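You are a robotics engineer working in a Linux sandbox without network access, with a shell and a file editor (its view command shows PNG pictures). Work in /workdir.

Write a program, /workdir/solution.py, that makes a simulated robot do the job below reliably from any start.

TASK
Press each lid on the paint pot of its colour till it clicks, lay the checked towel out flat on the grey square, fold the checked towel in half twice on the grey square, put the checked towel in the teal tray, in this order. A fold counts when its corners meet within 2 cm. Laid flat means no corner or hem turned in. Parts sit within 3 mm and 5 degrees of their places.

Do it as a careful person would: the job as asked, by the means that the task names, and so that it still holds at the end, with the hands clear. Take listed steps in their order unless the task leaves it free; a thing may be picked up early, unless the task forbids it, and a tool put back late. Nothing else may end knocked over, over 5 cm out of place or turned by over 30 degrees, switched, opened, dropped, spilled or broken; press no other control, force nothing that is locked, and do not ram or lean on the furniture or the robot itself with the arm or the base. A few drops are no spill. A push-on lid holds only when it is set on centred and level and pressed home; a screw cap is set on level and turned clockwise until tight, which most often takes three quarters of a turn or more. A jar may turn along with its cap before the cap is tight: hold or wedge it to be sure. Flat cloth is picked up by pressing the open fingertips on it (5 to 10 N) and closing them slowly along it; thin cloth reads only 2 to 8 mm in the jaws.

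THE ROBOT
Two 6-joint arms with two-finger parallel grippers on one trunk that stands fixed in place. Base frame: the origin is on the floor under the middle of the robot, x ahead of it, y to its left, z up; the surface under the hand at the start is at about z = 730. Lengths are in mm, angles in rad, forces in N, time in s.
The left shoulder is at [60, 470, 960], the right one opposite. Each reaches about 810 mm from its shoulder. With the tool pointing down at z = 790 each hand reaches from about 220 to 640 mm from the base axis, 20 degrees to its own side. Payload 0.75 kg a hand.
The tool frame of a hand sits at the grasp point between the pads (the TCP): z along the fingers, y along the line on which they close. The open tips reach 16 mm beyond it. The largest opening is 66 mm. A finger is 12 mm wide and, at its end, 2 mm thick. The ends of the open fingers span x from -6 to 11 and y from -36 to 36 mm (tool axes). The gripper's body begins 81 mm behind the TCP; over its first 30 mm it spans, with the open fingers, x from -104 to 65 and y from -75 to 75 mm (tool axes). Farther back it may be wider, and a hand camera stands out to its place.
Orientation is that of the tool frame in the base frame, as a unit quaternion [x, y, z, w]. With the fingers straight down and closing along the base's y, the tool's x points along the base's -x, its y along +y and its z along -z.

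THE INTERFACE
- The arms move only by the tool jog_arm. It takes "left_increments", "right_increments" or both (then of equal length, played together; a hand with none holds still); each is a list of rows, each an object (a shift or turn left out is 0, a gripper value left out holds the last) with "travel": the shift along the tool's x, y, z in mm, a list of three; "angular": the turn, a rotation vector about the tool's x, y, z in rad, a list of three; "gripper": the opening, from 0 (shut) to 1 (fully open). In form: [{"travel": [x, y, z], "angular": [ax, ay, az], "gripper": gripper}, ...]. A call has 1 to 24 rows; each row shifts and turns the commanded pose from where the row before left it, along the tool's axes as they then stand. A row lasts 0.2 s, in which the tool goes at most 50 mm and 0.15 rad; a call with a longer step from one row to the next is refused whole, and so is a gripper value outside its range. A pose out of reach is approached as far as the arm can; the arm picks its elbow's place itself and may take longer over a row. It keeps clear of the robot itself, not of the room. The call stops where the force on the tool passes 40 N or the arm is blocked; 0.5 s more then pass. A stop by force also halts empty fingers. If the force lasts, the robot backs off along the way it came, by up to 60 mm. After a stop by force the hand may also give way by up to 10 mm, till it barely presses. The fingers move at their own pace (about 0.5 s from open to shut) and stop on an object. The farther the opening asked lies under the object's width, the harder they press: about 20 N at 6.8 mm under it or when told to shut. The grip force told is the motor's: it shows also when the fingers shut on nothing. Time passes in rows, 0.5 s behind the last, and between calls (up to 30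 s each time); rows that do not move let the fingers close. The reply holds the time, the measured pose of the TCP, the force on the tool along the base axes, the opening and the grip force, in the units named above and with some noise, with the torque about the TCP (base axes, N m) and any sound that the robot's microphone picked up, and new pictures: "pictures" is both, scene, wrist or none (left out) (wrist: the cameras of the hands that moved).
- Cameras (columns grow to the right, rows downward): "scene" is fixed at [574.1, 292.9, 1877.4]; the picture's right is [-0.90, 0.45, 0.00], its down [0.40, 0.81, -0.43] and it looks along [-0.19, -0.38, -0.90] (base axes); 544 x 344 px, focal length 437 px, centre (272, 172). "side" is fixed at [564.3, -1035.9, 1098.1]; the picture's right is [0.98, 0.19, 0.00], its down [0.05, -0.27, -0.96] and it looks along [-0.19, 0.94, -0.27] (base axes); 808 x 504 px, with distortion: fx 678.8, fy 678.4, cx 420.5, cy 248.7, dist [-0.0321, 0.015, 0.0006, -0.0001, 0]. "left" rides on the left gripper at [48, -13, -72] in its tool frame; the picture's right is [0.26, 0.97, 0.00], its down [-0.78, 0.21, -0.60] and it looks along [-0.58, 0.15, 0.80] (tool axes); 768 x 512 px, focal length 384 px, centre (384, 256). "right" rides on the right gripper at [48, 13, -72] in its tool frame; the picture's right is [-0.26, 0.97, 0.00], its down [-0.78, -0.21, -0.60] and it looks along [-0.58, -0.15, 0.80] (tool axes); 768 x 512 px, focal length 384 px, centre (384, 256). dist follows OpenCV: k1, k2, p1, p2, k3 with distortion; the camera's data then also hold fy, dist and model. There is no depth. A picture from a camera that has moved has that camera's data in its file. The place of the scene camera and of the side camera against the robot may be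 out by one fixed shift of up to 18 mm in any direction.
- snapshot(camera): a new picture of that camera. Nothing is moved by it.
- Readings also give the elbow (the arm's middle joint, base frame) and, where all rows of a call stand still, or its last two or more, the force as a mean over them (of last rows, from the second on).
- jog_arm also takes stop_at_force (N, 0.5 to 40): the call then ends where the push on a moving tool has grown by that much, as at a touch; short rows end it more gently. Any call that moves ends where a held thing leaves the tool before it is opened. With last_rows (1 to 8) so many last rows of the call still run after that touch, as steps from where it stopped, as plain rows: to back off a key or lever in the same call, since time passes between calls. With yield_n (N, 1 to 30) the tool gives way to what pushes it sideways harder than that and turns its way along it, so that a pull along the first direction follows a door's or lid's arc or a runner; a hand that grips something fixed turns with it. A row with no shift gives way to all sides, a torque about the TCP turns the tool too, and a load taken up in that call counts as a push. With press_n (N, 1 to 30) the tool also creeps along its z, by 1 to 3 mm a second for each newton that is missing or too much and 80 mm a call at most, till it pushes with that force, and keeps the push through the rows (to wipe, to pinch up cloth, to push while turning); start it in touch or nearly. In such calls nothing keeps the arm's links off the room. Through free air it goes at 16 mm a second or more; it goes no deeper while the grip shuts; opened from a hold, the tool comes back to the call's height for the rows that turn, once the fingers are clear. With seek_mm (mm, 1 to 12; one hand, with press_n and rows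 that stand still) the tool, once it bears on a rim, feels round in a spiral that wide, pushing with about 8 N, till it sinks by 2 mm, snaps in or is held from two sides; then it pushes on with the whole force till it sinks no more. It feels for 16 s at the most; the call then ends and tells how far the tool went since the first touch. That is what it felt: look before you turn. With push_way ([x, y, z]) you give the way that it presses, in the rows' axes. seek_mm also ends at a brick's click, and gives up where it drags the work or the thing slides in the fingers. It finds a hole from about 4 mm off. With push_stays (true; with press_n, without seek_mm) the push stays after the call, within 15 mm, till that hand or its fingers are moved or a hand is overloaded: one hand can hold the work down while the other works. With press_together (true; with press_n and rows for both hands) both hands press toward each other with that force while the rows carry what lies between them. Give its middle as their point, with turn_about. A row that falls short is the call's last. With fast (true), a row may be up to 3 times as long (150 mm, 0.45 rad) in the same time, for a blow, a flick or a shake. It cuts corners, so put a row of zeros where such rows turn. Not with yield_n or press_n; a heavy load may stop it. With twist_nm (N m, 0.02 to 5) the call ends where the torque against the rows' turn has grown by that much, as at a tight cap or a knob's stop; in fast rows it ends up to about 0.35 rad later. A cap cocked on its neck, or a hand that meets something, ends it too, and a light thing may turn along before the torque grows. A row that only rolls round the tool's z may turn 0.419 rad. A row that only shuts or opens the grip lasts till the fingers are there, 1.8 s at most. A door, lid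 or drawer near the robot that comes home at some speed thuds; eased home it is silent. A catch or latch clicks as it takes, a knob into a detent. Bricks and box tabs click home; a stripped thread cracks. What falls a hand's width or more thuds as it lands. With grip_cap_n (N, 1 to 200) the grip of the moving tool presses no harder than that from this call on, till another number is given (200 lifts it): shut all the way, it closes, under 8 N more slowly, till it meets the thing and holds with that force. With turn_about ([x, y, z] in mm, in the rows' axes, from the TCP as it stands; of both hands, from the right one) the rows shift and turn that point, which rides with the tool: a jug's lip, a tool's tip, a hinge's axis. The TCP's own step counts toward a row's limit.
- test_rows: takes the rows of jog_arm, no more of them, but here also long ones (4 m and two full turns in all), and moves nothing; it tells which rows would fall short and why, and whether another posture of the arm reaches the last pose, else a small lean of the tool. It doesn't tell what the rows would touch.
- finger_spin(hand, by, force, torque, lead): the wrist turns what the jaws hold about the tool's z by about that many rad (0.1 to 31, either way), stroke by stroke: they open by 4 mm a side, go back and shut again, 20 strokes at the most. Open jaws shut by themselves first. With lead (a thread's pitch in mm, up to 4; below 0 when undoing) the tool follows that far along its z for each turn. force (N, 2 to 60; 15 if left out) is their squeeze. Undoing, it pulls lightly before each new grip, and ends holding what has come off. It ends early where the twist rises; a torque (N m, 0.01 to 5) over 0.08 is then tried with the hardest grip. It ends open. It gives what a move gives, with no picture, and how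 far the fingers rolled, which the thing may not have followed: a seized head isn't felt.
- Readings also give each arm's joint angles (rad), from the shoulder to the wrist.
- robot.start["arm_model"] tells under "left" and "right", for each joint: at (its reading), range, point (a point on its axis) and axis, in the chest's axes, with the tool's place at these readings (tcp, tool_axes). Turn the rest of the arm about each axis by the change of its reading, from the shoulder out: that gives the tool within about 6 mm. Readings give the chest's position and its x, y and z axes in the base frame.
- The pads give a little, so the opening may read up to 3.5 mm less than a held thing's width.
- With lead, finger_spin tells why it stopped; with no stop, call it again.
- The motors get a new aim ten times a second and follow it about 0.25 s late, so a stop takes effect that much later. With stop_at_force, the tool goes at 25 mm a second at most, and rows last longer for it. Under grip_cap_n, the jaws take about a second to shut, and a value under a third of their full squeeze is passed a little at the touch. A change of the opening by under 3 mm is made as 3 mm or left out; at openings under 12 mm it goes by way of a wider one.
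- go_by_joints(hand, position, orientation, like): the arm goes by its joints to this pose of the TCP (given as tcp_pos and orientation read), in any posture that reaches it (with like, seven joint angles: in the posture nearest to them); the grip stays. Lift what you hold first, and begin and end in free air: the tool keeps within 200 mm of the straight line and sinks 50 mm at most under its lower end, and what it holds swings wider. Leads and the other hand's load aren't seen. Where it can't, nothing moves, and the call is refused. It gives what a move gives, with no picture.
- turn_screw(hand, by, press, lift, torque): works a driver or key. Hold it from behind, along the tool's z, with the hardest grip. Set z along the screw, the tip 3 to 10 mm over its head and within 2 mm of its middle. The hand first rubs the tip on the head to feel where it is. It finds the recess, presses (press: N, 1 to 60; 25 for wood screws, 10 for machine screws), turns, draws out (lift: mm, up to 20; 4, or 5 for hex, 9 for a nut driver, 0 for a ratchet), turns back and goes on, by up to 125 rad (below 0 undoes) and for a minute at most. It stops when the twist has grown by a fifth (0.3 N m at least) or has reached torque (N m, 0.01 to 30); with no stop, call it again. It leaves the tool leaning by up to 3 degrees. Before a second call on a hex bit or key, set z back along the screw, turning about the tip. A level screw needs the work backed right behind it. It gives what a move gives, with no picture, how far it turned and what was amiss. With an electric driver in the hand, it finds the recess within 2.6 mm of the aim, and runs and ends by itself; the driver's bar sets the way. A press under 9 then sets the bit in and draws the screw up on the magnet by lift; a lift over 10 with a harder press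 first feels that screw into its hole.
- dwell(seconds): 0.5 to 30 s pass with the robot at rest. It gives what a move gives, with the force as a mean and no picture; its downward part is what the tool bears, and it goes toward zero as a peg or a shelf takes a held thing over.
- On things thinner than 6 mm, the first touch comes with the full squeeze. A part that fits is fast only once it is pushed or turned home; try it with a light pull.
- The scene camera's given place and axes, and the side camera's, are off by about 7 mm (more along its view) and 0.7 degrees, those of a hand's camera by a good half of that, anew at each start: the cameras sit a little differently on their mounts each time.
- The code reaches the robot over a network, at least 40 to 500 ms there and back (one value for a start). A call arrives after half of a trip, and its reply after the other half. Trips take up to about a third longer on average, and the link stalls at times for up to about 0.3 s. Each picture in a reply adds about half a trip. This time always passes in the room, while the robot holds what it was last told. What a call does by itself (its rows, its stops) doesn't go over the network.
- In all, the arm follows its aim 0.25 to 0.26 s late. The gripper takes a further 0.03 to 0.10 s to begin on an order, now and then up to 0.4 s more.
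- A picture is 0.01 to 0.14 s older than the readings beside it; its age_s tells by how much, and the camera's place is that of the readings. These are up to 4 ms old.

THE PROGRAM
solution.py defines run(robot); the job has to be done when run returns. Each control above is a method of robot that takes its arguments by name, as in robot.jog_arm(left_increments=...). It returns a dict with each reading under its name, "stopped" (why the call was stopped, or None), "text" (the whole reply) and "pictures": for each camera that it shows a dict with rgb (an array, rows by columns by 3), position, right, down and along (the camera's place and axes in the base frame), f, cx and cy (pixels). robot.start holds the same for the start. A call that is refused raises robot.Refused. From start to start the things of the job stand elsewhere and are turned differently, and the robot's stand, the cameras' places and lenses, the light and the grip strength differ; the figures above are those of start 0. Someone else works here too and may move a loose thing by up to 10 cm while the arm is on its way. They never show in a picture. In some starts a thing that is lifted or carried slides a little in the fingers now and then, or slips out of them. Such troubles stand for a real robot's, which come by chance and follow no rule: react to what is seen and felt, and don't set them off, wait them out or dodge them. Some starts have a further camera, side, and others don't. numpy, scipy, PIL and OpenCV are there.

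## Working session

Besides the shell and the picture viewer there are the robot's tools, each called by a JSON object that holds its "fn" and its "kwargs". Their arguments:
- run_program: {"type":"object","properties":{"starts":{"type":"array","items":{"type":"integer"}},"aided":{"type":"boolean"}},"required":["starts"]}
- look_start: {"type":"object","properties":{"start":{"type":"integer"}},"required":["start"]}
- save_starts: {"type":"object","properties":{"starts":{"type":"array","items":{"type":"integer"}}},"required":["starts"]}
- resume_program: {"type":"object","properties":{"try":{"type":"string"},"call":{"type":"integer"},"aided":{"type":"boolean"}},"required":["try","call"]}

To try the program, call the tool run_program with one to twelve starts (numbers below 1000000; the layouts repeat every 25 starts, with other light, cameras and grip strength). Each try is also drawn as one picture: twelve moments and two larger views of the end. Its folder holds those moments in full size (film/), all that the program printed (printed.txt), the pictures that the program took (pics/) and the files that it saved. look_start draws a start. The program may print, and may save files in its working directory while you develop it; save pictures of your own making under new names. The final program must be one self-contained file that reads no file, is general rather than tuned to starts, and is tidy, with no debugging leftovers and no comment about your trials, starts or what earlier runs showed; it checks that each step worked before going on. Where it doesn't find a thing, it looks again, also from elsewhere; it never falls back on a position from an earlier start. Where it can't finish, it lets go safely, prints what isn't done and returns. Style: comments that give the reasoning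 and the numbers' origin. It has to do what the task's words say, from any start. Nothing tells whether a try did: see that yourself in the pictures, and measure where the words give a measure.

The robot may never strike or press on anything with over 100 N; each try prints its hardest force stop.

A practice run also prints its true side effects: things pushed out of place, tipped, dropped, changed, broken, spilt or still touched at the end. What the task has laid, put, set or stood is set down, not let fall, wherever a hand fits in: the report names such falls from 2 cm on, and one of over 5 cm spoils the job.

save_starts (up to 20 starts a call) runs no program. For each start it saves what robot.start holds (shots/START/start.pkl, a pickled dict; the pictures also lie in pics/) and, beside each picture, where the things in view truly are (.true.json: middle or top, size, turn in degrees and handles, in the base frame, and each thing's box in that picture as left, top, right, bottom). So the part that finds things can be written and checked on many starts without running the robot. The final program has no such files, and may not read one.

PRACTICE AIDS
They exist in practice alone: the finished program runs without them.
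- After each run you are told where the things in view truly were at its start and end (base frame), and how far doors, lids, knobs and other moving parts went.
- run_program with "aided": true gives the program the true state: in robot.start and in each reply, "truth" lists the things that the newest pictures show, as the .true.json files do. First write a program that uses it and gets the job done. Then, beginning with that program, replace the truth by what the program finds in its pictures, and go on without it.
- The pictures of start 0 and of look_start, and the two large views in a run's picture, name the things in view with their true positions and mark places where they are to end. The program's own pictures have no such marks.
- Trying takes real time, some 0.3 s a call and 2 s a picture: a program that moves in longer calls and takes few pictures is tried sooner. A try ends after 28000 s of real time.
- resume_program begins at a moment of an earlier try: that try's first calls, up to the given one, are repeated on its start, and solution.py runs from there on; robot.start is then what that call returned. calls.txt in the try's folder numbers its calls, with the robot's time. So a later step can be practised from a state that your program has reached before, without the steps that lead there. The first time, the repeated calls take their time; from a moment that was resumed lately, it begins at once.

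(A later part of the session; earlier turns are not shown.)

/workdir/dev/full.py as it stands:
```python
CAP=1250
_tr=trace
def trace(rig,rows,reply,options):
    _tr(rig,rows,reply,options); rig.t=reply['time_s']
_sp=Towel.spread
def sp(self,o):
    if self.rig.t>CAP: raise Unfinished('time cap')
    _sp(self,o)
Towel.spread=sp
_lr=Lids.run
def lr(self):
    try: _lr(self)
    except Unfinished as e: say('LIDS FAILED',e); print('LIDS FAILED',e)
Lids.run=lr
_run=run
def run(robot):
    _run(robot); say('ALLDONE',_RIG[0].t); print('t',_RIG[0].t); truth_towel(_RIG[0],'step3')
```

```bash
cd /workdir && cat src/f_clothsee.py src/f_clothsee2.py
```

```text
# ---------------------------------------------------------------- seeing the towel

TOWEL = vec(275.0, 395.0)
CLOTH_Z = TABLE + 2  # the top of one layer
CELL = 1.5  # of the towel's map


def stripes_in(rgb, white):
    """The towel's red checks: more red than green, but as much blue as green, unlike wood or paint."""
    red, green, blue = np.moveaxis(np.log((rgb + 2) / white), -1, 0)
    return (red - green > 0.1) & (abs(green - blue) < 0.3 * (red - green) + 0.06) & (red > -1.5)


def disc(radius):
    size = 2 * int(round(radius / CELL)) + 1
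    return cv2.getStructuringElement(cv2.MORPH_ELLIPSE, (size, size))


def morph(mask, operation, radius):
    return cv2.morphologyEx(mask.astype(np.uint8), operation, disc(radius)) > 0


def line_through(points):
    """The line that fits points best, as its normal and its offset."""
    line = cv2.fitLine(points.astype(np.float32), cv2.DIST_L1, 0, 0.01, 0.01).ravel()
    return across(line[:2]), across(line[:2]) @ line[2:]


def crossing(*lines):
    return np.linalg.lstsq(*zip(*lines))[0]


class Tip(namedtuple("Tip", "point inward angle")):
    """A convex corner of the outline, which may well be just a fold."""

    @property
    def error(self):
        """A rank below that of any corner that the stripes prove; the squarer, the better."""
        return 8 + abs(self.angle - 80) / 15


class Outline:
    """The towel's outline on the counter: what is cloth in all the views that show it."""

    def __init__(self, views, corner, tray):
        self.low, high = corner + (-70, -470), corner + SQUARE + (15, 15)
        self.cells = View.cells(self.low, high, CELL, CLOTH_Z)
        place = self.cells[..., :2] - corner
        self.dark = np.all((place > 5) & (place < SQUARE - 5), 2) | (tray.outside(self.cells) < -10)  # the ground
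        self.seen, self.stripes, bare = (np.zeros(self.dark.shape, bool) for _ in range(3))
        self.redness = np.zeros(self.dark.shape)
        for view in views:
            view.classes = view.classes or self.classify(view)
            cloth, stripes, seen, redness = view.classes
            self.redness = np.where(self.seen, self.redness, redness)
            self.seen |= seen
            self.stripes |= stripes
            bare |= seen & ~cloth
        labels, count = ndimage.label(morph(self.seen & ~bare, cv2.MORPH_OPEN, 3))
        red = np.bincount(labels[self.stripes], minlength=count + 2)[1:]
        self.found = red.max() * CELL ** 2 > 300
        self.mask = ndimage.binary_fill_holes(labels == 1 + red.argmax()) & self.found
        self.area = self.mask.sum() * CELL ** 2
        self.points = self.cells[self.mask][:, :2]
        self.edge = self.trace_edge() if self.found else np.zeros((0, 2))

    def classify(self, view):
        """Which cells a view shows as cloth, as stripe, and at all.

        The towel's white is warmer than the square's grey by 0.2 in log(red / blue), in shadow too,
        and than the tray by more. From the white counter it hardly differs: there the stripes must tell.
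        """
        rgb = view.sample(cv2.GaussianBlur(view.rgb.astype(np.float32), (0, 0), 0.7), self.cells) + 2
        rays = self.cells - view.position
        seen = (view.sample(view.free, self.cells) > 0.99) & (-rays[..., 2] > 0.5 * np.linalg.norm(rays, axis=2))
        stripes = morph(stripes_in(rgb, view.white) & seen, cv2.MORPH_OPEN, 1.5)
        checks = morph(stripes, cv2.MORPH_CLOSE, 24)
        between = checks & ~morph(stripes, cv2.MORPH_DILATE, 3) & seen
        if between.sum() < 30:
            return stripes, stripes, seen, 0.0
        warmth, level = np.log(rgb[..., 0] / rgb[..., 2]), rgb[..., 0]
        warm = (warmth > np.median(warmth[between]) - 0.1) & (level > 0.3 * np.median(level[between]))
        near = morph(checks, cv2.MORPH_DILATE, 45)
        redness = np.log(rgb[..., 0] / rgb[..., 1])
        redness = (redness - np.median(redness[between])) * (stripes_in(rgb, view.white) | self.dark)
        return np.where(self.dark, warm & near, morph(checks, cv2.MORPH_DILATE, 5)) & seen, stripes, seen, redness

    def trace_edge(self):
        """The outline as points 1 mm apart, anticlockwise."""
        contours, _ = cv2.findContours(self.mask.astype(np.uint8), cv2.RETR_EXTERNAL, cv2.CHAIN_APPROX_NONE)
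        edge = self.low + CELL * max(contours, key=len)[:, 0, ::-1]
        edge = ndimage.gaussian_filter1d(edge, 1.5, axis=0, mode="wrap")
        length = np.r_[0, np.cumsum(np.linalg.norm(np.diff(edge, axis=0), axis=1))]
        edge = np.column_stack([np.interp(np.arange(0, length[-1]), length, edge[:, k]) for k in (0, 1)])
        return edge if cv2.contourArea(edge.astype(np.float32), True) > 0 else edge[::-1]

    def value(self, image, points):
        index = np.round((np.asarray(points)[..., :2] - self.low) / CELL).astype(int)
        index = np.clip(index, 0, np.array(image.shape) - 1)
        return image[index[..., 0], index[..., 1]]

    def covers(self, points):
        return self.value(self.mask, points)

    @cached_property
    def checks(self):
        return Checks(self)

    def beyond(self, ignore):
        """A point just past the longest stretch where the towel runs out of the views, or None.

        Stretches near the points to ignore are left out.
        """
        unseen = morph(~self.seen, cv2.MORPH_OPEN, 3)
        border = self.mask & morph(unseen, cv2.MORPH_DILATE, 7)
        for point in ignore:
            border &= np.linalg.norm(self.cells[..., :2] - point[:2], axis=2) > 150
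        labels, count = ndimage.label(border)
        if not count:
            return None
        longest = labels == 1 + np.bincount(labels.ravel())[1:].argmax()
        return self.cells[morph(longest, cv2.MORPH_DILATE, 90) & unseen][:, :2].mean(0)

    def tips(self, span=35):
        """The outline's convex corners, where they are in full view."""
        if len(self.edge) < 4 * span:
            return []
        back, ahead = (np.roll(self.edge, k, 0) - self.edge for k in (span, -span))
        first = np.degrees(np.arctan2(ahead[:, 1], ahead[:, 0]))
        angle = (np.degrees(np.arctan2(back[:, 1], back[:, 0])) - first) % 360
        sharpest = (angle == ndimage.minimum_filter1d(angle, span, mode="wrap")) & (angle < 140)
        clear = morph(self.seen, cv2.MORPH_ERODE, 6)
        return [Tip(self.edge[k], heading(first[k] + angle[k] / 2), angle[k])
                for k in np.flatnonzero(sharpest) if self.value(clear, self.edge[k])]

    def handles(self):
        """The true corners, and the tips that are not among them."""
        corners = self.checks.corners
        return corners + [tip for tip in self.tips() if all(norm(tip.point - corner.point) > 25 for corner in corners)]

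    def quadrangle(self):
        """Four lines fitted to the outline: their corners, and how far the outline strays from corners and lines.

        The corners run anticlockwise and begin with a long side.
        """
        corners = cv2.boxPoints(cv2.minAreaRect(self.edge.astype(np.float32))).astype(float)
        if cv2.contourArea(corners.astype(np.float32), True) < 0:
            corners = corners[::-1]
        if norm(corners[1] - corners[0]) < norm(corners[2] - corners[1]):
            corners = np.roll(corners, 1, 0)
        sides = np.roll(corners, -1, 0) - corners
        nearest = np.argmin([(self.edge - c) @ across(unit(side)) for c, side in zip(corners, sides)], 0)
        lines, wave = [], 0.0
        for k, (corner, side) in enumerate(zip(corners, sides)):
            share = (self.edge - corner) @ side / (side @ side)
            points = self.edge[(nearest == k) & (abs(share - 0.5) < 0.5 - 25 / norm(side))]
            if len(points) < 10:
                return corners, np.inf, np.inf
            lines.append(line_through(points))
            wave = max(wave, abs(points @ lines[-1][0] - lines[-1][1]).max())
        corners = np.array([crossing(lines[k - 1], lines[k]) for k in range(4)])
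        return corners, max(self.dent(corner) for corner in corners), wave

    def dent(self, corner):
        return np.linalg.norm(self.edge - corner, axis=1).min()

    def bent_corners(self):
        """Of a towel that is spread out: where a corner should be by the hems next to it, the way inward, and its dent.

        A flat corner falls short of that place by under 10 mm, one that is turned in by 13 or more.
        """
        corners, bent = self.quadrangle()[0], []
        for k, corner in enumerate(corners):
            ways = [unit(corners[other] - corner) for other in (k - 1, k - 3)]
            hems = [self.edge[(abs((self.edge - corner) @ way - 85) < 40) & (abs((self.edge - corner) @ across(way)) < 30)]
                    for way in ways]
            point = crossing(*map(line_through, hems)) if min(map(len, hems)) > 10 else corner
            if self.dent(point) > 11:
                bent.append((point, unit(sum(ways)), self.dent(point)))
        return bent
# ---------------------------------------------------------------- reading the towel's checks

PITCH = 39.5
# How far the stripes run on past their last crossing, at the one end or the other. At the short hems this
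# differs from the long ones: so the stripes tell a corner from a fold, and a corner's two hems apart.
AT_SHORT_HEM, AT_LONG_HEM = vec(7.2, 34), vec(14.7, 24.5)
BOTH_MARGINS = vec(AT_SHORT_HEM.sum(), AT_LONG_HEM.sum())


class Corner(namedtuple("Corner", "point along side hem error")):
    """A true corner of the towel, with the directions of its long and its short hem.

    hem holds a point for each stripe as far as the long hem lies open; error is by how much the margins are off.
    """

    @property
    def inward(self):
        return unit(self.along + self.side)


class Checks:
    """The crossings of the stripes in a map of the towel, and what they tell of its top layer."""

    def __init__(self, outline):
        self.outline = outline
        # log(red / green) is 0 for the white, 0.16 for a stripe and 0.9 for a crossing, in sun and shadow alike.
        redness = ndimage.gaussian_filter(outline.redness * morph(outline.mask, cv2.MORPH_DILATE, 4), 0.7)
        self.stripes = redness > 0.08
        labels, count = ndimage.label(redness > 0.45)
        large = 1 + np.flatnonzero(np.bincount(labels.ravel(), minlength=count + 1)[1:] * CELL ** 2 > 20)
        self.points = outline.low + CELL * np.reshape(ndimage.center_of_mass(redness, labels, large), (-1, 2))
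        self.links = [[other for other in self.points if self.linked(point, other)] for point in self.points]

    def linked(self, first, second):
        """Whether a stripe, straight or a little bowed, joins two crossings."""
        step, share = second - first, np.linspace(0.15, 0.85, 15)[:, None]
        return 22 < norm(step) < 48 and any(
            self.outline.value(self.stripes, first + share * (step + bow * (1 - share) * across(step))).all()
            for bow in (0, -0.3, 0.3))

    def nearest(self, point):
        return np.linalg.norm(self.points - point, axis=1).argmin()

    def row(self, point, way):
        """The crossings from point on along one stripe."""
        row = [point]
        while len(row) < 10:
            ahead = [other for other in self.links[self.nearest(row[-1])] if unit(other - row[-1]) @ way > 0.93]
            if not ahead:
                break
            way = unit(ahead[0] - row[-1])
            row.append(ahead[0])
        return np.array(row)

    def margin(self, point, way):
        """How far the stripe runs on from a crossing; very far if its end is hidden."""
        path = point + np.outer(np.arange(0, 46, 0.5), way)
        band = self.outline.value(self.stripes, path[:, None] + np.outer((-2, 0, 2), across(way))).any(1)
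        end = np.r_[band, False].argmin() / 2
        return end if self.outline.value(self.outline.seen, point + (end + 4) * way) else 99.0

    def hem(self, point, along, side):
        """The ends of the stripes along a long hem, as far as these go on ending alike."""
        row = self.row(point, along)
        ways = [-side] + [across(unit(step)) * np.sign(along @ across(side)) for step in np.diff(row, axis=0)]
        margins = np.array([self.margin(*pair) for pair in zip(row, ways)])
        count = 1 + np.flatnonzero(abs(margins - margins[0]) < 7).max()
        return (row + margins[0] * np.array(ways))[:count]

    @cached_property
    def corners(self):
        """The true corners that lie open on the counter, the surest first."""
        found = []
        for point, links in zip(self.points, self.links):
            for first, second in permutations(links, 2):
                along, side = unit(first - point), unit(second - point)
                if abs(along @ side) > 0.35:
                    continue
                short, long = (vec(self.margin(point, -way), self.margin(other, -way))
                               for way, other in ((along, second), (side, first)))
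                error = sum(abs(margins[:, None] - true).mean(0).min()
                            for margins, true in ((short, AT_SHORT_HEM), (long, AT_LONG_HEM)))
                tip = point - short.mean() * along - long.mean() * side
                outside = [tip + length * a - 12 * b for a, b in permutations((along, side)) for length in (0, 15, 30)]
                if error < 7 and not self.outline.covers(outside).any():
                    found.append(Corner(tip, along, side, self.hem(point, along, side), error))
        found.sort(key=lambda corner: corner.error - 9 * (len(corner.hem) > 7))  # a short hem has only 7 stripes
        return [corner for k, corner in enumerate(found)
                if all(norm(corner.point - other.point) > 25 for other in found[:k])]

    def on_top(self, corner):
        """Whether a corner's long hem is seen to run on over other cloth."""
        return self.outline.covers(corner.hem - 14 * corner.side).any()

    def whole_hems(self):
        """The long hems that lie open from corner to corner, each as its right and its left end."""
        hems = []
        for corner in self.corners:
            if len(corner.hem) >= 9:
                way = unit(corner.hem[-1] - corner.hem[-3])
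                end = corner.hem[-1] + way * (TOWEL[1] - norm(corner.hem[0] - corner.point) - PITCH * (len(corner.hem) - 1))
                ends = [other for other in self.corners + [tip for tip in self.outline.tips() if tip.angle > 55]
                        if norm(other.point - end) < 22]
                if ends and all(norm(corner.point - other.point) > 25 for hem in hems for other in hem):
                    hems.append(sorted((corner, ends[0]), key=lambda tip: tip.point[1]))
        return hems

    def diagonals(self):
        """If all four corners show: the shorter and the longer diagonal, each as its right and its left end."""
        ends = self.corners + [end for hem in self.whole_hems() for end in hem if not isinstance(end, Corner)]
        if len(ends) != 4:
            return []
        middle = np.mean([end.point for end in ends], 0)
        ends.sort(key=lambda end: bearing(end.point - middle))
        return sorted((sorted(ends[k::2], key=lambda end: end.point[1]) for k in (0, 1)),
                      key=lambda pair: norm(pair[1].point - pair[0].point))

    def phase(self, middle, side):
        """How far the flat towel's middle stripe lies to that side of its long middle line, which passes middle."""
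        votes = 0.0
        for point in self.points[abs((self.points - middle) @ side) < PITCH / 2]:
            ahead, behind = (self.margin(self.row(point, way)[-1], way) for way in (side, -side))
            votes += (behind - ahead) * (max(ahead, behind) < 32)
        return np.sign(votes) * np.ptp(AT_LONG_HEM) / 2

    def insets(self, middle, way):
        """The flat towel's margins at the short hem that way leads to, and at the long hem to the left of way."""
        ahead = (self.points - middle) @ way  # half the towel's length is a whole number of pitches
        short = min(AT_SHORT_HEM, key=lambda margin: np.median(abs(wrap(ahead + margin, PITCH))))
        return vec(short, AT_LONG_HEM.mean() - self.phase(middle, across(way)))

    def corner_near(self, point, ways, insets):
        """Where the checks put the top layer's corner, given its hems' ways and margins and a point within half a pitch."""
        offsets = self.points - point
        places = insets + PITCH * np.round((offsets @ ways.T - insets) / PITCH)
        whole = np.flatnonzero(places.min(1) > 10)  # a crossing at the very hem may be cut off, or be of another layer
        chosen = whole[np.linalg.norm(places[whole], axis=1).argsort()[:5]]
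        if len(chosen) < 3:
            return point
        ideal, seen = places[chosen] @ ways @ (1, 1j), offsets[chosen] @ (1, 1j)
        spin = ((seen - seen.mean()) * (ideal - ideal.mean()).conj()).sum()
        shift = seen.mean() - np.exp(1j * np.angle(spin)) * ideal.mean()
        return point + (shift.real, shift.imag)

    def evenness(self, ways):
        """1 if the inner crossings lie on one lattice along ways; a flap or a ridge takes it under 0.75."""
        inner = self.points[self.outline.value(morph(self.outline.mask, cv2.MORPH_ERODE, 20), self.points)]
        return abs(np.exp(2j * np.pi * inner @ ways.T / PITCH).mean(0)).min() if len(inner) > 5 else 0.0

    def off_middle(self, point, side, phase):
        """How far the flat towel at point is to that side of its middle line, if that is within half a pitch."""
        aside, along = np.array([side, across(side)]) @ (self.points - point).T
        offs = wrap(phase - aside, PITCH)[(abs(along) < 45) & (abs(aside) < 100)]
        return np.median(offs) if len(offs) else 0.0
```

```bash
cd /workdir && cat tmp/sh1.py tmp/lag.py tmp/lag1.py tmp/mock3.py tmp/fs.py
```

```text
import sys; sys.path.insert(0,'/workdir')
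from lib import *
IDX=pickle.load(open('/workdir/tmp/idx80.pkl','rb'))
def top(e,scale=1.6,pad=22,mark=True,lo=None,hi=None):
    vs=[loadview(f) for f in e['files']]; o=load_outline(e)
    lo=o.points.min(0)-pad if lo is None else lo; hi=o.points.max(0)+pad if hi is None else hi
    v=vs[0]; img,seen=v.from_above(lo,hi,1/scale,733.)
    for w in vs[1:]:
        i2,s2=w.from_above(lo,hi,1/scale,733.); img[~seen]=i2[~seen]; seen|=s2
    img=np.ascontiguousarray(img[...,::-1].clip(0,255).astype(np.uint8))
    if mark:
        for k,c in enumerate(e['C']):
            p=at(c[:2]+e['corner'],730+c[2]); q=v.on_plane(v.project(p),733.); q=((q-lo)*scale)[::-1].astype(int).tolist()
            cv2.circle(img,q,3,[(255,0,0),(0,200,0),(0,255,255),(255,0,255)][k],-1)
    cv2.putText(img,e['name'][3:],(3,16),0,0.55,(0,255,255),2)
    return img
if __name__=='__main__':
    es=[e for n,e in IDX.items() if n.startswith(sys.argv[1]) and (e['note']==sys.argv[2] or e['next']==sys.argv[2])]
    sheet([top(e,float(sys.argv[4])) for e in es],int(sys.argv[3]))
import sys; sys.path.insert(0,'/workdir'); sys.path.insert(0,'/workdir/tmp')
from sh1 import *
def inset_of(o):
    right,left=(s.mean(0) for s in Towel.ends(o)); way=unit(left-right); mid=(left+right)/2
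    ph=o.checks.phase(mid,across(way)); x=(o.checks.points-mid)@way
    sc=[np.median(abs(wrap(x+m,PITCH))) for m in AT_SHORT_HEM]
    return vec(AT_SHORT_HEM[np.argmin(sc)],AT_LONG_HEM.mean()-ph),sc
def lag_of(o,inset):
    right,left=Towel.ends(o); c=right[1]; u=unit(left[1]-c); v=across(u)
    P=(o.checks.points-c)@np.array([u,v]).T
    P=P[(P[:,0]>33)&(P[:,1]<110)]; P=P[np.linalg.norm(P,axis=1).argsort()]
    ph=np.exp(2j*np.pi*(P-inset)/PITCH)
    lag=wrap(np.angle(ph[:3].mean(0))*PITCH/2/np.pi-14,PITCH)+14
    return lag,abs(ph.mean(0)),len(P),c,u,v,norm(left[1]-c)
inset=None; ims=[]
for n,e in IDX.items():
    if e['next']=='fold': inset,sc=inset_of(load_outline(e)); fl=n
    if e['note'] not in('step2','step3') or np.ptp(e['C'][:,1])>100 or n.startswith('082'): continue
    o=load_outline(e); C=e['C']
    if not o.found: continue
    try: lag,R,k,c,u,v,L=lag_of(o,inset)
    except Exception as x: print(n,x); continue
    T=np.array([[(q[:2]+e['corner']-c)@w for w in (u,v)]+[q[2]] for q in C[np.argsort(C[:,2])]])
    cs,dent,wave=o.quadrangle(); off=np.linalg.norm(np.roll(cs,-1,0)-cs,axis=1)-(197.5,137.5,197.5,137.5)
    print(n,e['note'],inset,'lag',lag,'R %.2f %.2f'%tuple(R),k,'hid %.0f'%(2*L-lag[0]-395),T.astype(int).tolist(),'max',int(np.linalg.norm(C[:,None]-C,axis=2).max()),off.astype(int),'%.0f %.0f'%(dent,wave))
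    if e['note']=='step3': ims.append(top(e,1.8,12))
sheet(ims,5)
import sys; sys.path.insert(0,'/workdir'); sys.path.insert(0,'/workdir/tmp')
from sh1 import *
exec(open('/workdir/tmp/lag.py').read().split('def lag_of')[0].split('import *')[1])
def lagat(o,c,u,v,inset):
    P=(o.checks.points-c)@np.array([u,v]).T
    P=P[(P[:,0]>33)&(P[:,1]<110)]; P=P[np.linalg.norm(P,axis=1).argsort()]
    ph=np.exp(2j*np.pi*(P-inset)/PITCH)
    return wrap(np.angle(ph[:3].mean(0))*PITCH/2/np.pi-12,PITCH)+12
for n,e in IDX.items():
    if e['next']=='fold':
        o=load_outline(e); inset,sc=inset_of(o); C=e['C']
        if sys.argv[1]=='f':
            cs=o.quadrangle()[0]; out=[]
            for k,c in enumerate(cs):
                u,v=(unit(cs[j]-c) for j in((k-3,k-1) if k%2==0 else (k-1,k-3)))
                ins=vec(inset[0] if u[1]<0 else 41.2-inset[0], inset[1] if v[0]>0 else 39.2-inset[1])
                P=(o.checks.points-c)@np.array([u,v]).T; P=P[(P.min(1)>3)&(P.max(1)>30)]; P=P[np.linalg.norm(P,axis=1).argsort()[:5]]
                G=ins+PITCH*np.round((P-ins)/PITCH); A=np.linalg.lstsq(np.c_[G,np.ones(len(G))],P)[0]
                # rigid fit
                z=lambda X:X[:,0]+1j*X[:,1]; g,p=z(G),z(P); r=((p-p.mean())*(g-g.mean()).conj()).sum(); r/=abs(r); t=p.mean()-r*g.mean()
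                pt=c+t.real*u+t.imag*v; j=np.linalg.norm(C[:,:2]+e['corner']-pt,axis=1).argmin()
                out.append('[%d z%2d t%4.1f | q%4.1f l%4.1f]'%(j,C[j,2],norm(C[j,:2]+e['corner']-pt),o.dent(c),o.dent(pt)))
            print(n,*out)
    if e['note']!='step1' or sys.argv[1]!='h': continue
    o=load_outline(e); C=e['C']; right,left=Towel.ends(o); cs,dent,wave=o.quadrangle(); out=[]
    if not np.isfinite(dent): continue
    off=np.linalg.norm(np.roll(cs,-1,0)-cs,axis=1)-(395,137.5,395,137.5)
    for end,other,m in((right,left,41.2-inset[0]),(left,right,inset[0])):
        c=end[1]; u=unit(other[1]-c); v=across(u)*np.sign(across(u)@(end[0]-c))
        lag=lagat(o,c,u,v,vec(m,39.2-inset[1])); Q=C[np.linalg.norm(C[:,:2]+e['corner']-c,axis=1).argsort()[:2]]
        T=np.array([[(q[:2]+e['corner']-c)@w for w in (u,v)]+[q[2]] for q in Q[np.argsort(Q[:,2])]])
        pts=o.edge[(abs((o.edge-c)@u-60)<25)]; w=np.ptp((pts-c)@v)
        out.append('lag %s w %.0f hid %.0f %s d%d |'%(lag.round().astype(int),w,2*w-lag[1]-275,T.astype(int).tolist(),norm(Q[0]-Q[1])))
    print(n,*out,off.astype(int),'%.0f %.0f'%(dent,wave))
import sys; sys.argv=sys.argv[:1]
exec(open('/workdir/tmp/mock.py').read().split("if __name__")[0])
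def t(label,name,f,wmin=2.5):
    print('==',label,name); r,rig,tw,o=setup('074'+name); r.taut=335; r.wmin=wmin
    try: f(tw,o); tw.let_go(); print('  t',round(r.t))
    except Exception: traceback.print_exc()
t('spread','s0:259',lambda tw,o:tw.spread(o))
t('flatten','s0:259',lambda tw,o:tw.flatten(o,o.bent_corners()))
t('turn','s0:259',lambda tw,o:tw.turn_over(o))
t('turn','s24:322',lambda tw,o:tw.turn_over(o))
def lay(tw,o):
    h=o.checks.whole_hems(); h=[x for x in h if unit(x[1].point-x[0].point)[1]>0.3]; h=max(h,key=lambda x:tw.is_near(*x)); print(tw.take_hem(*h),tw.is_near(*h)); tw.lay_by_hem(True)
t('lay','s24:322',lay)
t('spread','s0:123',lambda tw,o:tw.spread(o))
t('fold1','s24:322',lambda tw,o:tw.fold_lengthwise(o))
t('fold2','s24:347',lambda tw,o:tw.fold_across(o),4.2)
t('put','s24:371',lambda tw,o:tw.put_away(o),8.4)
t('drag','s24:322',lambda tw,o:tw.drag(o,vec(20,-20)))
import sys; sys.path.insert(0,'/workdir')
from lib import *
import re
def story(d):
    vs={int(re.search(r'v(\d+)_',f).group(1)):f for f in glob.glob(d+'/v*.pkl')}; looks=[]; C=None; note=''; res=[]; tray=None
    for l in open(d+'/log.txt'):
        if l.startswith('STATE'): corner=np.array(eval(l.split(' ',2)[2])['corner'])
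        if l.startswith('TRAY'): n=[float(x) for x in re.findall(r'-?\d+\.?\d*',l)]; tray=(corner+n[:2],heading(n[2]))
        if ' TOWEL ' in l: C=np.array(eval(re.search(r'\[\[.*\]\]',l).group(0))); note=l.split()[2]; nt=int(l.split()[0][1:])
        if '/look ' in l:
            n=int(l.split()[0][1:]); looks=looks+[n] if 'view_of' in l else []
        if l.startswith('OUTLINE'):
            res.append(dict(name=d[14:].replace('_start','s')+':'+l.split()[1],files=[vs[n] for n in looks if n in vs],corner=corner,tray=tray,C=C,note=note,next=''))
            looks=[]; note=''
        if l.startswith('HALFWAY'): res[-1]['next']='fold'
    return res
IDX={e['name']:e for r in('079','080','081','082') for d in sorted(glob.glob(f'/workdir/runs/{r}_start*')) for e in story(d)}
pickle.dump(IDX,open('/workdir/tmp/idx80.pkl','wb'))
print(len(IDX))
```

```bash
cd /workdir && cat lib.py tmp/mock.py && sed -i 's/def sp(self,o):/def sp(self,o,bent):/; s/_sp(self,o)/_sp(self,o,bent)/' dev/full.py && cat src/a_head.py
```

```text
import glob,pickle,os,numpy as np,cv2
for _p in sorted(glob.glob('/workdir/src/*.py')): exec(compile(open(_p).read(),_p,'exec'))
np.set_printoptions(precision=1,suppress=True,linewidth=220)
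say=print
def trace(*a): pass
from mont import mont
from truth import truth
def start(s): return pickle.load(open(f'/workdir/shots/{s}/start.pkl','rb'))
def loadview(f):
    d=pickle.load(open(f,'rb'));rgb=cv2.imdecode(d['png'],1)[...,::-1].copy()
    v=View(dict(rgb=rgb,f=383.7,cx=384,cy=256,position=d['position'],right=d['axes'][:,0],down=d['axes'][:,1],along=d['axes'][:,2]))
    v.free=np.unpackbits(d['free']).reshape(rgb.shape[:2])>0
    for k in('tip','hand_axes','width','reading','corner','truth'): setattr(v,k,d[k])
    return v
exec(open('/workdir/dev/show.py').read())

def outlines(run,key=None,nth=0):
    """(name, Outline) for each outline of a run, or the nth after each log line with key."""
    import re
    for d in sorted(glob.glob(f'/workdir/runs/{run}*')):
        if not os.path.exists(d+'/log.txt'): continue
        vs={int(re.search(r'v(\d+)_',f).group(1)):f for f in glob.glob(d+'/v*.pkl')}; looks=[]; want=-1 if key else 0
        for l in open(d+'/log.txt'):
            if key and re.search(key,l): want=nth
            if l.startswith('STATE'): corner=np.array(eval(l.split(' ',2)[2])['corner'])
            if l.startswith('TRAY'): n=[float(x) for x in re.findall(r'-?\d+\.?\d*',l)]; tray=Tray(corner+n[:2],heading(n[2]))
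            if '/look ' in l:
                n=int(l.split()[0][1:]); looks=looks+[n] if 'view_of' in l else []
            if l.startswith('OUTLINE'):
                if want==0:
                    views=[loadview(vs[n]) for n in looks if n in vs]
                    if views: o=Outline(views,views[0].corner,tray); o.corner=views[0].corner; yield d[14:]+':'+l.split()[1],o
                if key: want-=1
                looks=[]
def sheet(ims,cols,f='/workdir/tmp/m.png',scale=1):
    ims=[cv2.resize(i,None,fx=scale,fy=scale,interpolation=cv2.INTER_AREA) for i in ims]; rows=[]
    for k in range(0,len(ims),cols):
        h=max(i.shape[0] for i in ims[k:k+cols]); rows.append(np.hstack([np.pad(i,((0,h-i.shape[0]),(0,4),(0,0))) for i in ims[k:k+cols]]))
    w=max(r.shape[1] for r in rows); cv2.imwrite(f,np.vstack([np.pad(r,((0,2),(0,w-r.shape[1]),(0,0))) for r in rows]))

def at_hems(run,pick=None):
    """(name, Outline, line) for the outline before each HEMS line."""
    import re
    for d in sorted(glob.glob(f'/workdir/runs/{run}*')):
        vs={int(re.search(r'v(\d+)_',f).group(1)):f for f in glob.glob(d+'/v*.pkl')}; looks=[]
        for l in open(d+'/log.txt'):
            if l.startswith('STATE'): corner=np.array(eval(l.split(' ',2)[2])['corner'])
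            if l.startswith('TRAY'): n=[float(x) for x in re.findall(r'-?\d+\.?\d*',l)]; tray=Tray(corner+n[:2],heading(n[2]))
            if '/look ' in l:
                n=int(l.split()[0][1:]); looks=looks+[n] if 'view_of' in l else []
            if l.startswith('OUTLINE'): last,looks=looks,[]; name=d[14:].replace('_start','s')+':'+l.split()[1]
            if l.startswith('HEMS') and (pick is None or pick(name,l)):
                views=[loadview(vs[n]) for n in last if n in vs]; o=Outline(views,corner,tray); o.corner=corner; o.tray=tray; yield name,o,l

def load_outline(e):
    vs=[loadview(f) for f in e['files']]; o=Outline(vs,e['corner'],Tray(*e['tray'])); o.views=vs; o.corner=e['corner']; o.C=e['C']; return o
def cached(f):
    for n,d in pickle.load(open(f,'rb')).items():
        o=Outline.__new__(Outline); o.__dict__=d; yield n,o
def draw_checks(o,name='',truth=True):
    ch=Checks(o); img=cv2.resize(o.img[...,::-1],None,fx=2,fy=2); px=lambda p:tuple(((np.asarray(p)[:2]-o.low)/CELL*2+0.5)[::-1].astype(int).tolist())
    for p,ls in zip(ch.points,ch.links):
        for q in ls: cv2.line(img,px(p),px(q),(120,60,0),1)
    for c in ch.corners:
        cv2.polylines(img,[np.array([px(p) for p in [c.point,*c.hem]])],False,(0,200,0),4); cv2.circle(img,px(c.point),8,(255,0,0),-1); cv2.putText(img,'%.0f'%c.error,px(c.point+35*c.inward),0,1.1,(255,0,0),3)
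    for a,b in ch.whole_hems(): cv2.line(img,px(a.point+20*a.inward),px(b.point+20*b.inward),(255,0,255),3)
    if truth and o.C is not None:
        for k,c in enumerate(o.C): cv2.putText(img,str(k),(px(c)[0]-8,px(c)[1]+8),0,0.9,(0,255,255),2)
    cv2.putText(img,name,(3,22),0,0.9,(0,255,255),2); return img
"""Dry run of the towel moves on an ideal arm, with stored outlines."""
import sys,os; sys.path.insert(0,'/workdir'); os.chdir('/workdir')
import lib
from lib import *
import re,traceback
lib.truth_towel=lambda *a:None; lib.debug=lambda *a:None; lib.VARIANT=lambda:10
class Fake:
    class Refused(Exception): pass
    def __init__(s,st): s.start=st; s.state=dict(st); s.arms={n:Arm(n,st) for n in('left','right')}; s.t=0; s.short=[]
    def jog_arm(s,**k):
        for n,a in s.arms.items():
            rows=k.get(n+'_increments')
            if not rows: continue
            assert len(rows)<=24
            p=np.array(s.state[n+'_tcp_pos'],float); R=Rotation.from_quat(s.state[n+'_orientation']).as_matrix()
            for r in rows:
                assert norm(r.get('travel',[0]))<=50 and norm(r.get('angular',[0]))<=.15
                p=p+R@np.array(r.get('travel',[0,0,0])); R=R@turn(r.get('angular',[0,0,0]))
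                if 'gripper' in r: assert 0<=r['gripper']<=1; s.state[n+'_gripper_width']=max(getattr(s,"wmin",2.5),66*r['gripper'])
            if 'press_n' in k: p[2]=731-16*R[2,2]
            j=a.inverse(p,R)
            if j is None: print('   !! unreachable',n,p,sys._getframe(3).f_code.co_name)
            else: s.state[n+'_joint angles']=np.insert(j,2,0)
            s.state[n+'_tcp_pos']=p; s.state[n+'_orientation']=Rotation.from_matrix(R).as_quat(); nr=len(rows)
        s.t+=0.2*nr+0.8
        s.state['right_ft_force']=[0,max(0,norm(np.array(s.state['left_tcp_pos'])-s.state['right_tcp_pos'])-getattr(s,'taut',999)),0]
        return {**s.state,'text':'','stopped':None,'time_s':s.t}
def setup(name):
    e=IDX[name]; s=int(re.search(r's(\d+):',name).group(1)); r=Fake(start(s%25)); rig=Rig(r); rig.corner=e['corner']; tw=Towel(rig); tw.tray=Tray(*e['tray']); o=load_outline(e)
    rig.look=lambda arm:None; tw.close_look=lambda arm:type("C",(),dict(off_middle=lambda *a:0.0))()
    def outline(arm,point,yaw=0.0,distance=470,most=4): tw.view_of(arm,point,distance,yaw); return o
    tw.outline=outline; tw.find_tray=lambda:None
    for a in(rig.left,rig.right): tw.park(a)
    return r,rig,tw,o
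IDX=pickle.load(open('tmp/idx74.pkl','rb'))
if __name__=='__main__':
  for name in sys.argv[2:]:
    name='074'+name; print('==',name); r,rig,tw,o=setup(name); r.taut=335; r.wmin={"fold_across":4.2,"put_away":8.4}.get(sys.argv[1],2.5)
    try:
        if sys.argv[1]=='ear':
            tips=sorted(o.handles(),key=lambda t:t.point[1]); A,B=tips[0],tips[-1]; way=unit(B.point-A.point)
            for arm,p,w in((rig.right,A.point+35*way,bearing(way)),(rig.left,B.point-35*way,bearing(-way))):
                tw.twist[arm]=0; rig.move({arm:tw.held(arm,at(p,739),w)},width=0)
            tw.smooth_down({rig.left:15*way}); ok=tw.take_ear(); print('take_ear',ok)
            if ok and name.endswith('8'): tw.lay_by_hem(True)
        else: getattr(tw,sys.argv[1])(o)
        tw.let_go(); print('t',r.t)
    except Exception: traceback.print_exc()
"""Lids onto the paint pots; towel laid flat, folded twice and put in the tray.

Lengths are in mm and angles in degrees unless a name says otherwise. A hand's
pose is the point between its fingertips and the tool's axes, both as they
truly are: each arm is first calibrated on the grid of the grey square.
"""
from collections import namedtuple
from functools import cached_property
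from itertools import permutations, product

import cv2
import numpy as np
from scipy import ndimage
from scipy.optimize import least_squares
from scipy.spatial.transform import Rotation

TABLE = 730.0
UP = np.array([0.0, 0.0, 1.0])
TIP = 16.0  # the fingertips lie this far beyond the TCP
OPEN = 66.0  # the widest opening

# Sizes of the things, measured in the pictures.
SQUARE = np.array([500.0, 560.0])  # the grey square, along x and y
GRID = 50.0  # the pitch of its grid ...
GRID_START = np.array([35.0, 40.0])  # ... and its first lines, from the near right corner


class Unfinished(Exception):
    """A step cannot be completed."""


# ---------------------------------------------------------------- geometry

def vec(*values):
    return np.array(values, float)


def at(xy, z):
    return vec(xy[0], xy[1], z)


def norm(v):
    return float(np.linalg.norm(v))


def unit(v):
    return np.asarray(v, float) / max(norm(v), 1e-9)


def across(v):
    """The plane vector v turned a quarter turn to the left."""
    return vec(-v[1], v[0])


def bearing(v):
    return float(np.degrees(np.arctan2(v[1], v[0])))


def heading(angle):
    return vec(np.cos(np.radians(angle)), np.sin(np.radians(angle)))


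def wrap(value, period=360.0):
    return (value + period / 2) % period - period / 2


def turn(rotvec):
    return Rotation.from_rotvec(rotvec).as_matrix()


def rotvec(matrix):
    return Rotation.from_matrix(matrix).as_rotvec()


def tool(yaw, lean=0.0, towards=None):
    """Tool axes with the hand camera facing yaw and the tips swung out by lean.

    The tips swing towards yaw unless told otherwise, which keeps both at one height.
    """
    axis = -across(heading(yaw if towards is None else towards))
    return (turn(at(axis, 0) * np.radians(lean)) @ turn(UP * np.radians(yaw))
            @ np.diag([-1.0, 1.0, -1.0]))


def tilt_and_yaw(axes):
    """Tool axes split into a turn about a level axis (x and y, rad) and the yaw of the upright hand."""
    axis = np.cross(-UP, axes[:, 2])
    tilt = unit(axis) * np.arctan2(norm(axis), -axes[2, 2])
    return tilt[:2], bearing(-(turn(-tilt) @ axes)[:2, 0])


def white_of(pixels):
    """The colour of white under this light: the mean of the brighter, nearly grey pixels."""
    pixels = pixels.reshape(-1, 3)
    level = pixels.mean(1)
    greyish = (np.ptp(pixels, axis=1) < 0.22 * level) & (pixels.max(1) < 252)
    if greyish.sum() < 50:
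        return np.full(3, 200.0)
    pixels, level = pixels[greyish], level[greyish]
    return pixels[level >= np.percentile(level, 70)].mean(0)


class View:
    """A picture with its camera's pose."""

    def __init__(self, picture):
        self.rgb = np.asarray(picture["rgb"])
        self.f = float(picture["f"])
        self.centre = vec(picture["cx"], picture["cy"]) - 0.5  # pixel middles are whole numbers here
        self.position = np.array(picture["position"], float)
        self.axes = np.column_stack([picture["right"], picture["down"], picture["along"]]).astype(float)
        self.free = np.ones(self.rgb.shape[:2], bool)  # pixels that the robot does not hide
        self.white = white_of(self.rgb[::4, ::4].astype(np.float32))
        self.classes = None  # what it shows of the towel, once worked out

    def project(self, points):
        local = (np.asarray(points, float) - self.position) @ self.axes
        return local[..., :2] / np.maximum(local[..., 2:], 1e-3) * self.f + self.centre

    def hide(self, hulls):
        """Mark what lies behind the convex hulls of these sets of points as not seen."""
        hidden = np.zeros(self.free.shape, np.uint8)
        for hull in hulls:
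            local = (hull - self.position) @ self.axes
            edges = np.concatenate([local + (other - local) * t for other in local for t in np.linspace(0, 1, 9)])
            edges = edges[edges[:, 2] > 4]  # the part in front of the lens
            if len(edges):
                outline = edges[:, :2] / edges[:, 2:] * self.f + self.centre
                cv2.fillConvexPoly(hidden, cv2.convexHull(outline.astype(np.int32)), 1)
        self.free &= hidden == 0

    def rays(self, pixels):
        plane = (np.asarray(pixels, float) - self.centre) / self.f
        return np.concatenate([plane, np.ones_like(plane[..., :1])], -1) @ self.axes.T

    def on_plane(self, pixels, z):
        rays = self.rays(pixels)
        return self.position[:2] + rays[..., :2] * (z - self.position[2]) / np.minimum(rays[..., 2:], -1e-3)

    def pixels(self):
        rows, cols = np.indices(self.rgb.shape[:2])
        return np.dstack([cols, rows])

    @staticmethod
    def cells(low, high, cell, z):
        """Points of the plane z between two corners, indexed [x, y]."""
        x, y = np.meshgrid(np.arange(low[0], high[0], cell), np.arange(low[1], high[1], cell), indexing="ij")
        return np.dstack([x, y, np.full_like(x, z)])

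    def sample(self, image, points):
        """An image of this view's size at the pixels of points; 0 outside."""
        uv = np.clip(self.project(points), -9, 9999).astype(np.float32)
        return cv2.remap(np.asarray(image, np.float32), uv if uv.ndim == 3 else uv[None], None, cv2.INTER_LINEAR)

    def from_above(self, low, high, cell=1.0, z=TABLE):
        """The plane z between two corners, and which of its cells are seen."""
        points = self.cells(low, high, cell, z)
        return self.sample(self.rgb, points), self.sample(self.free, points) > 0.99
```

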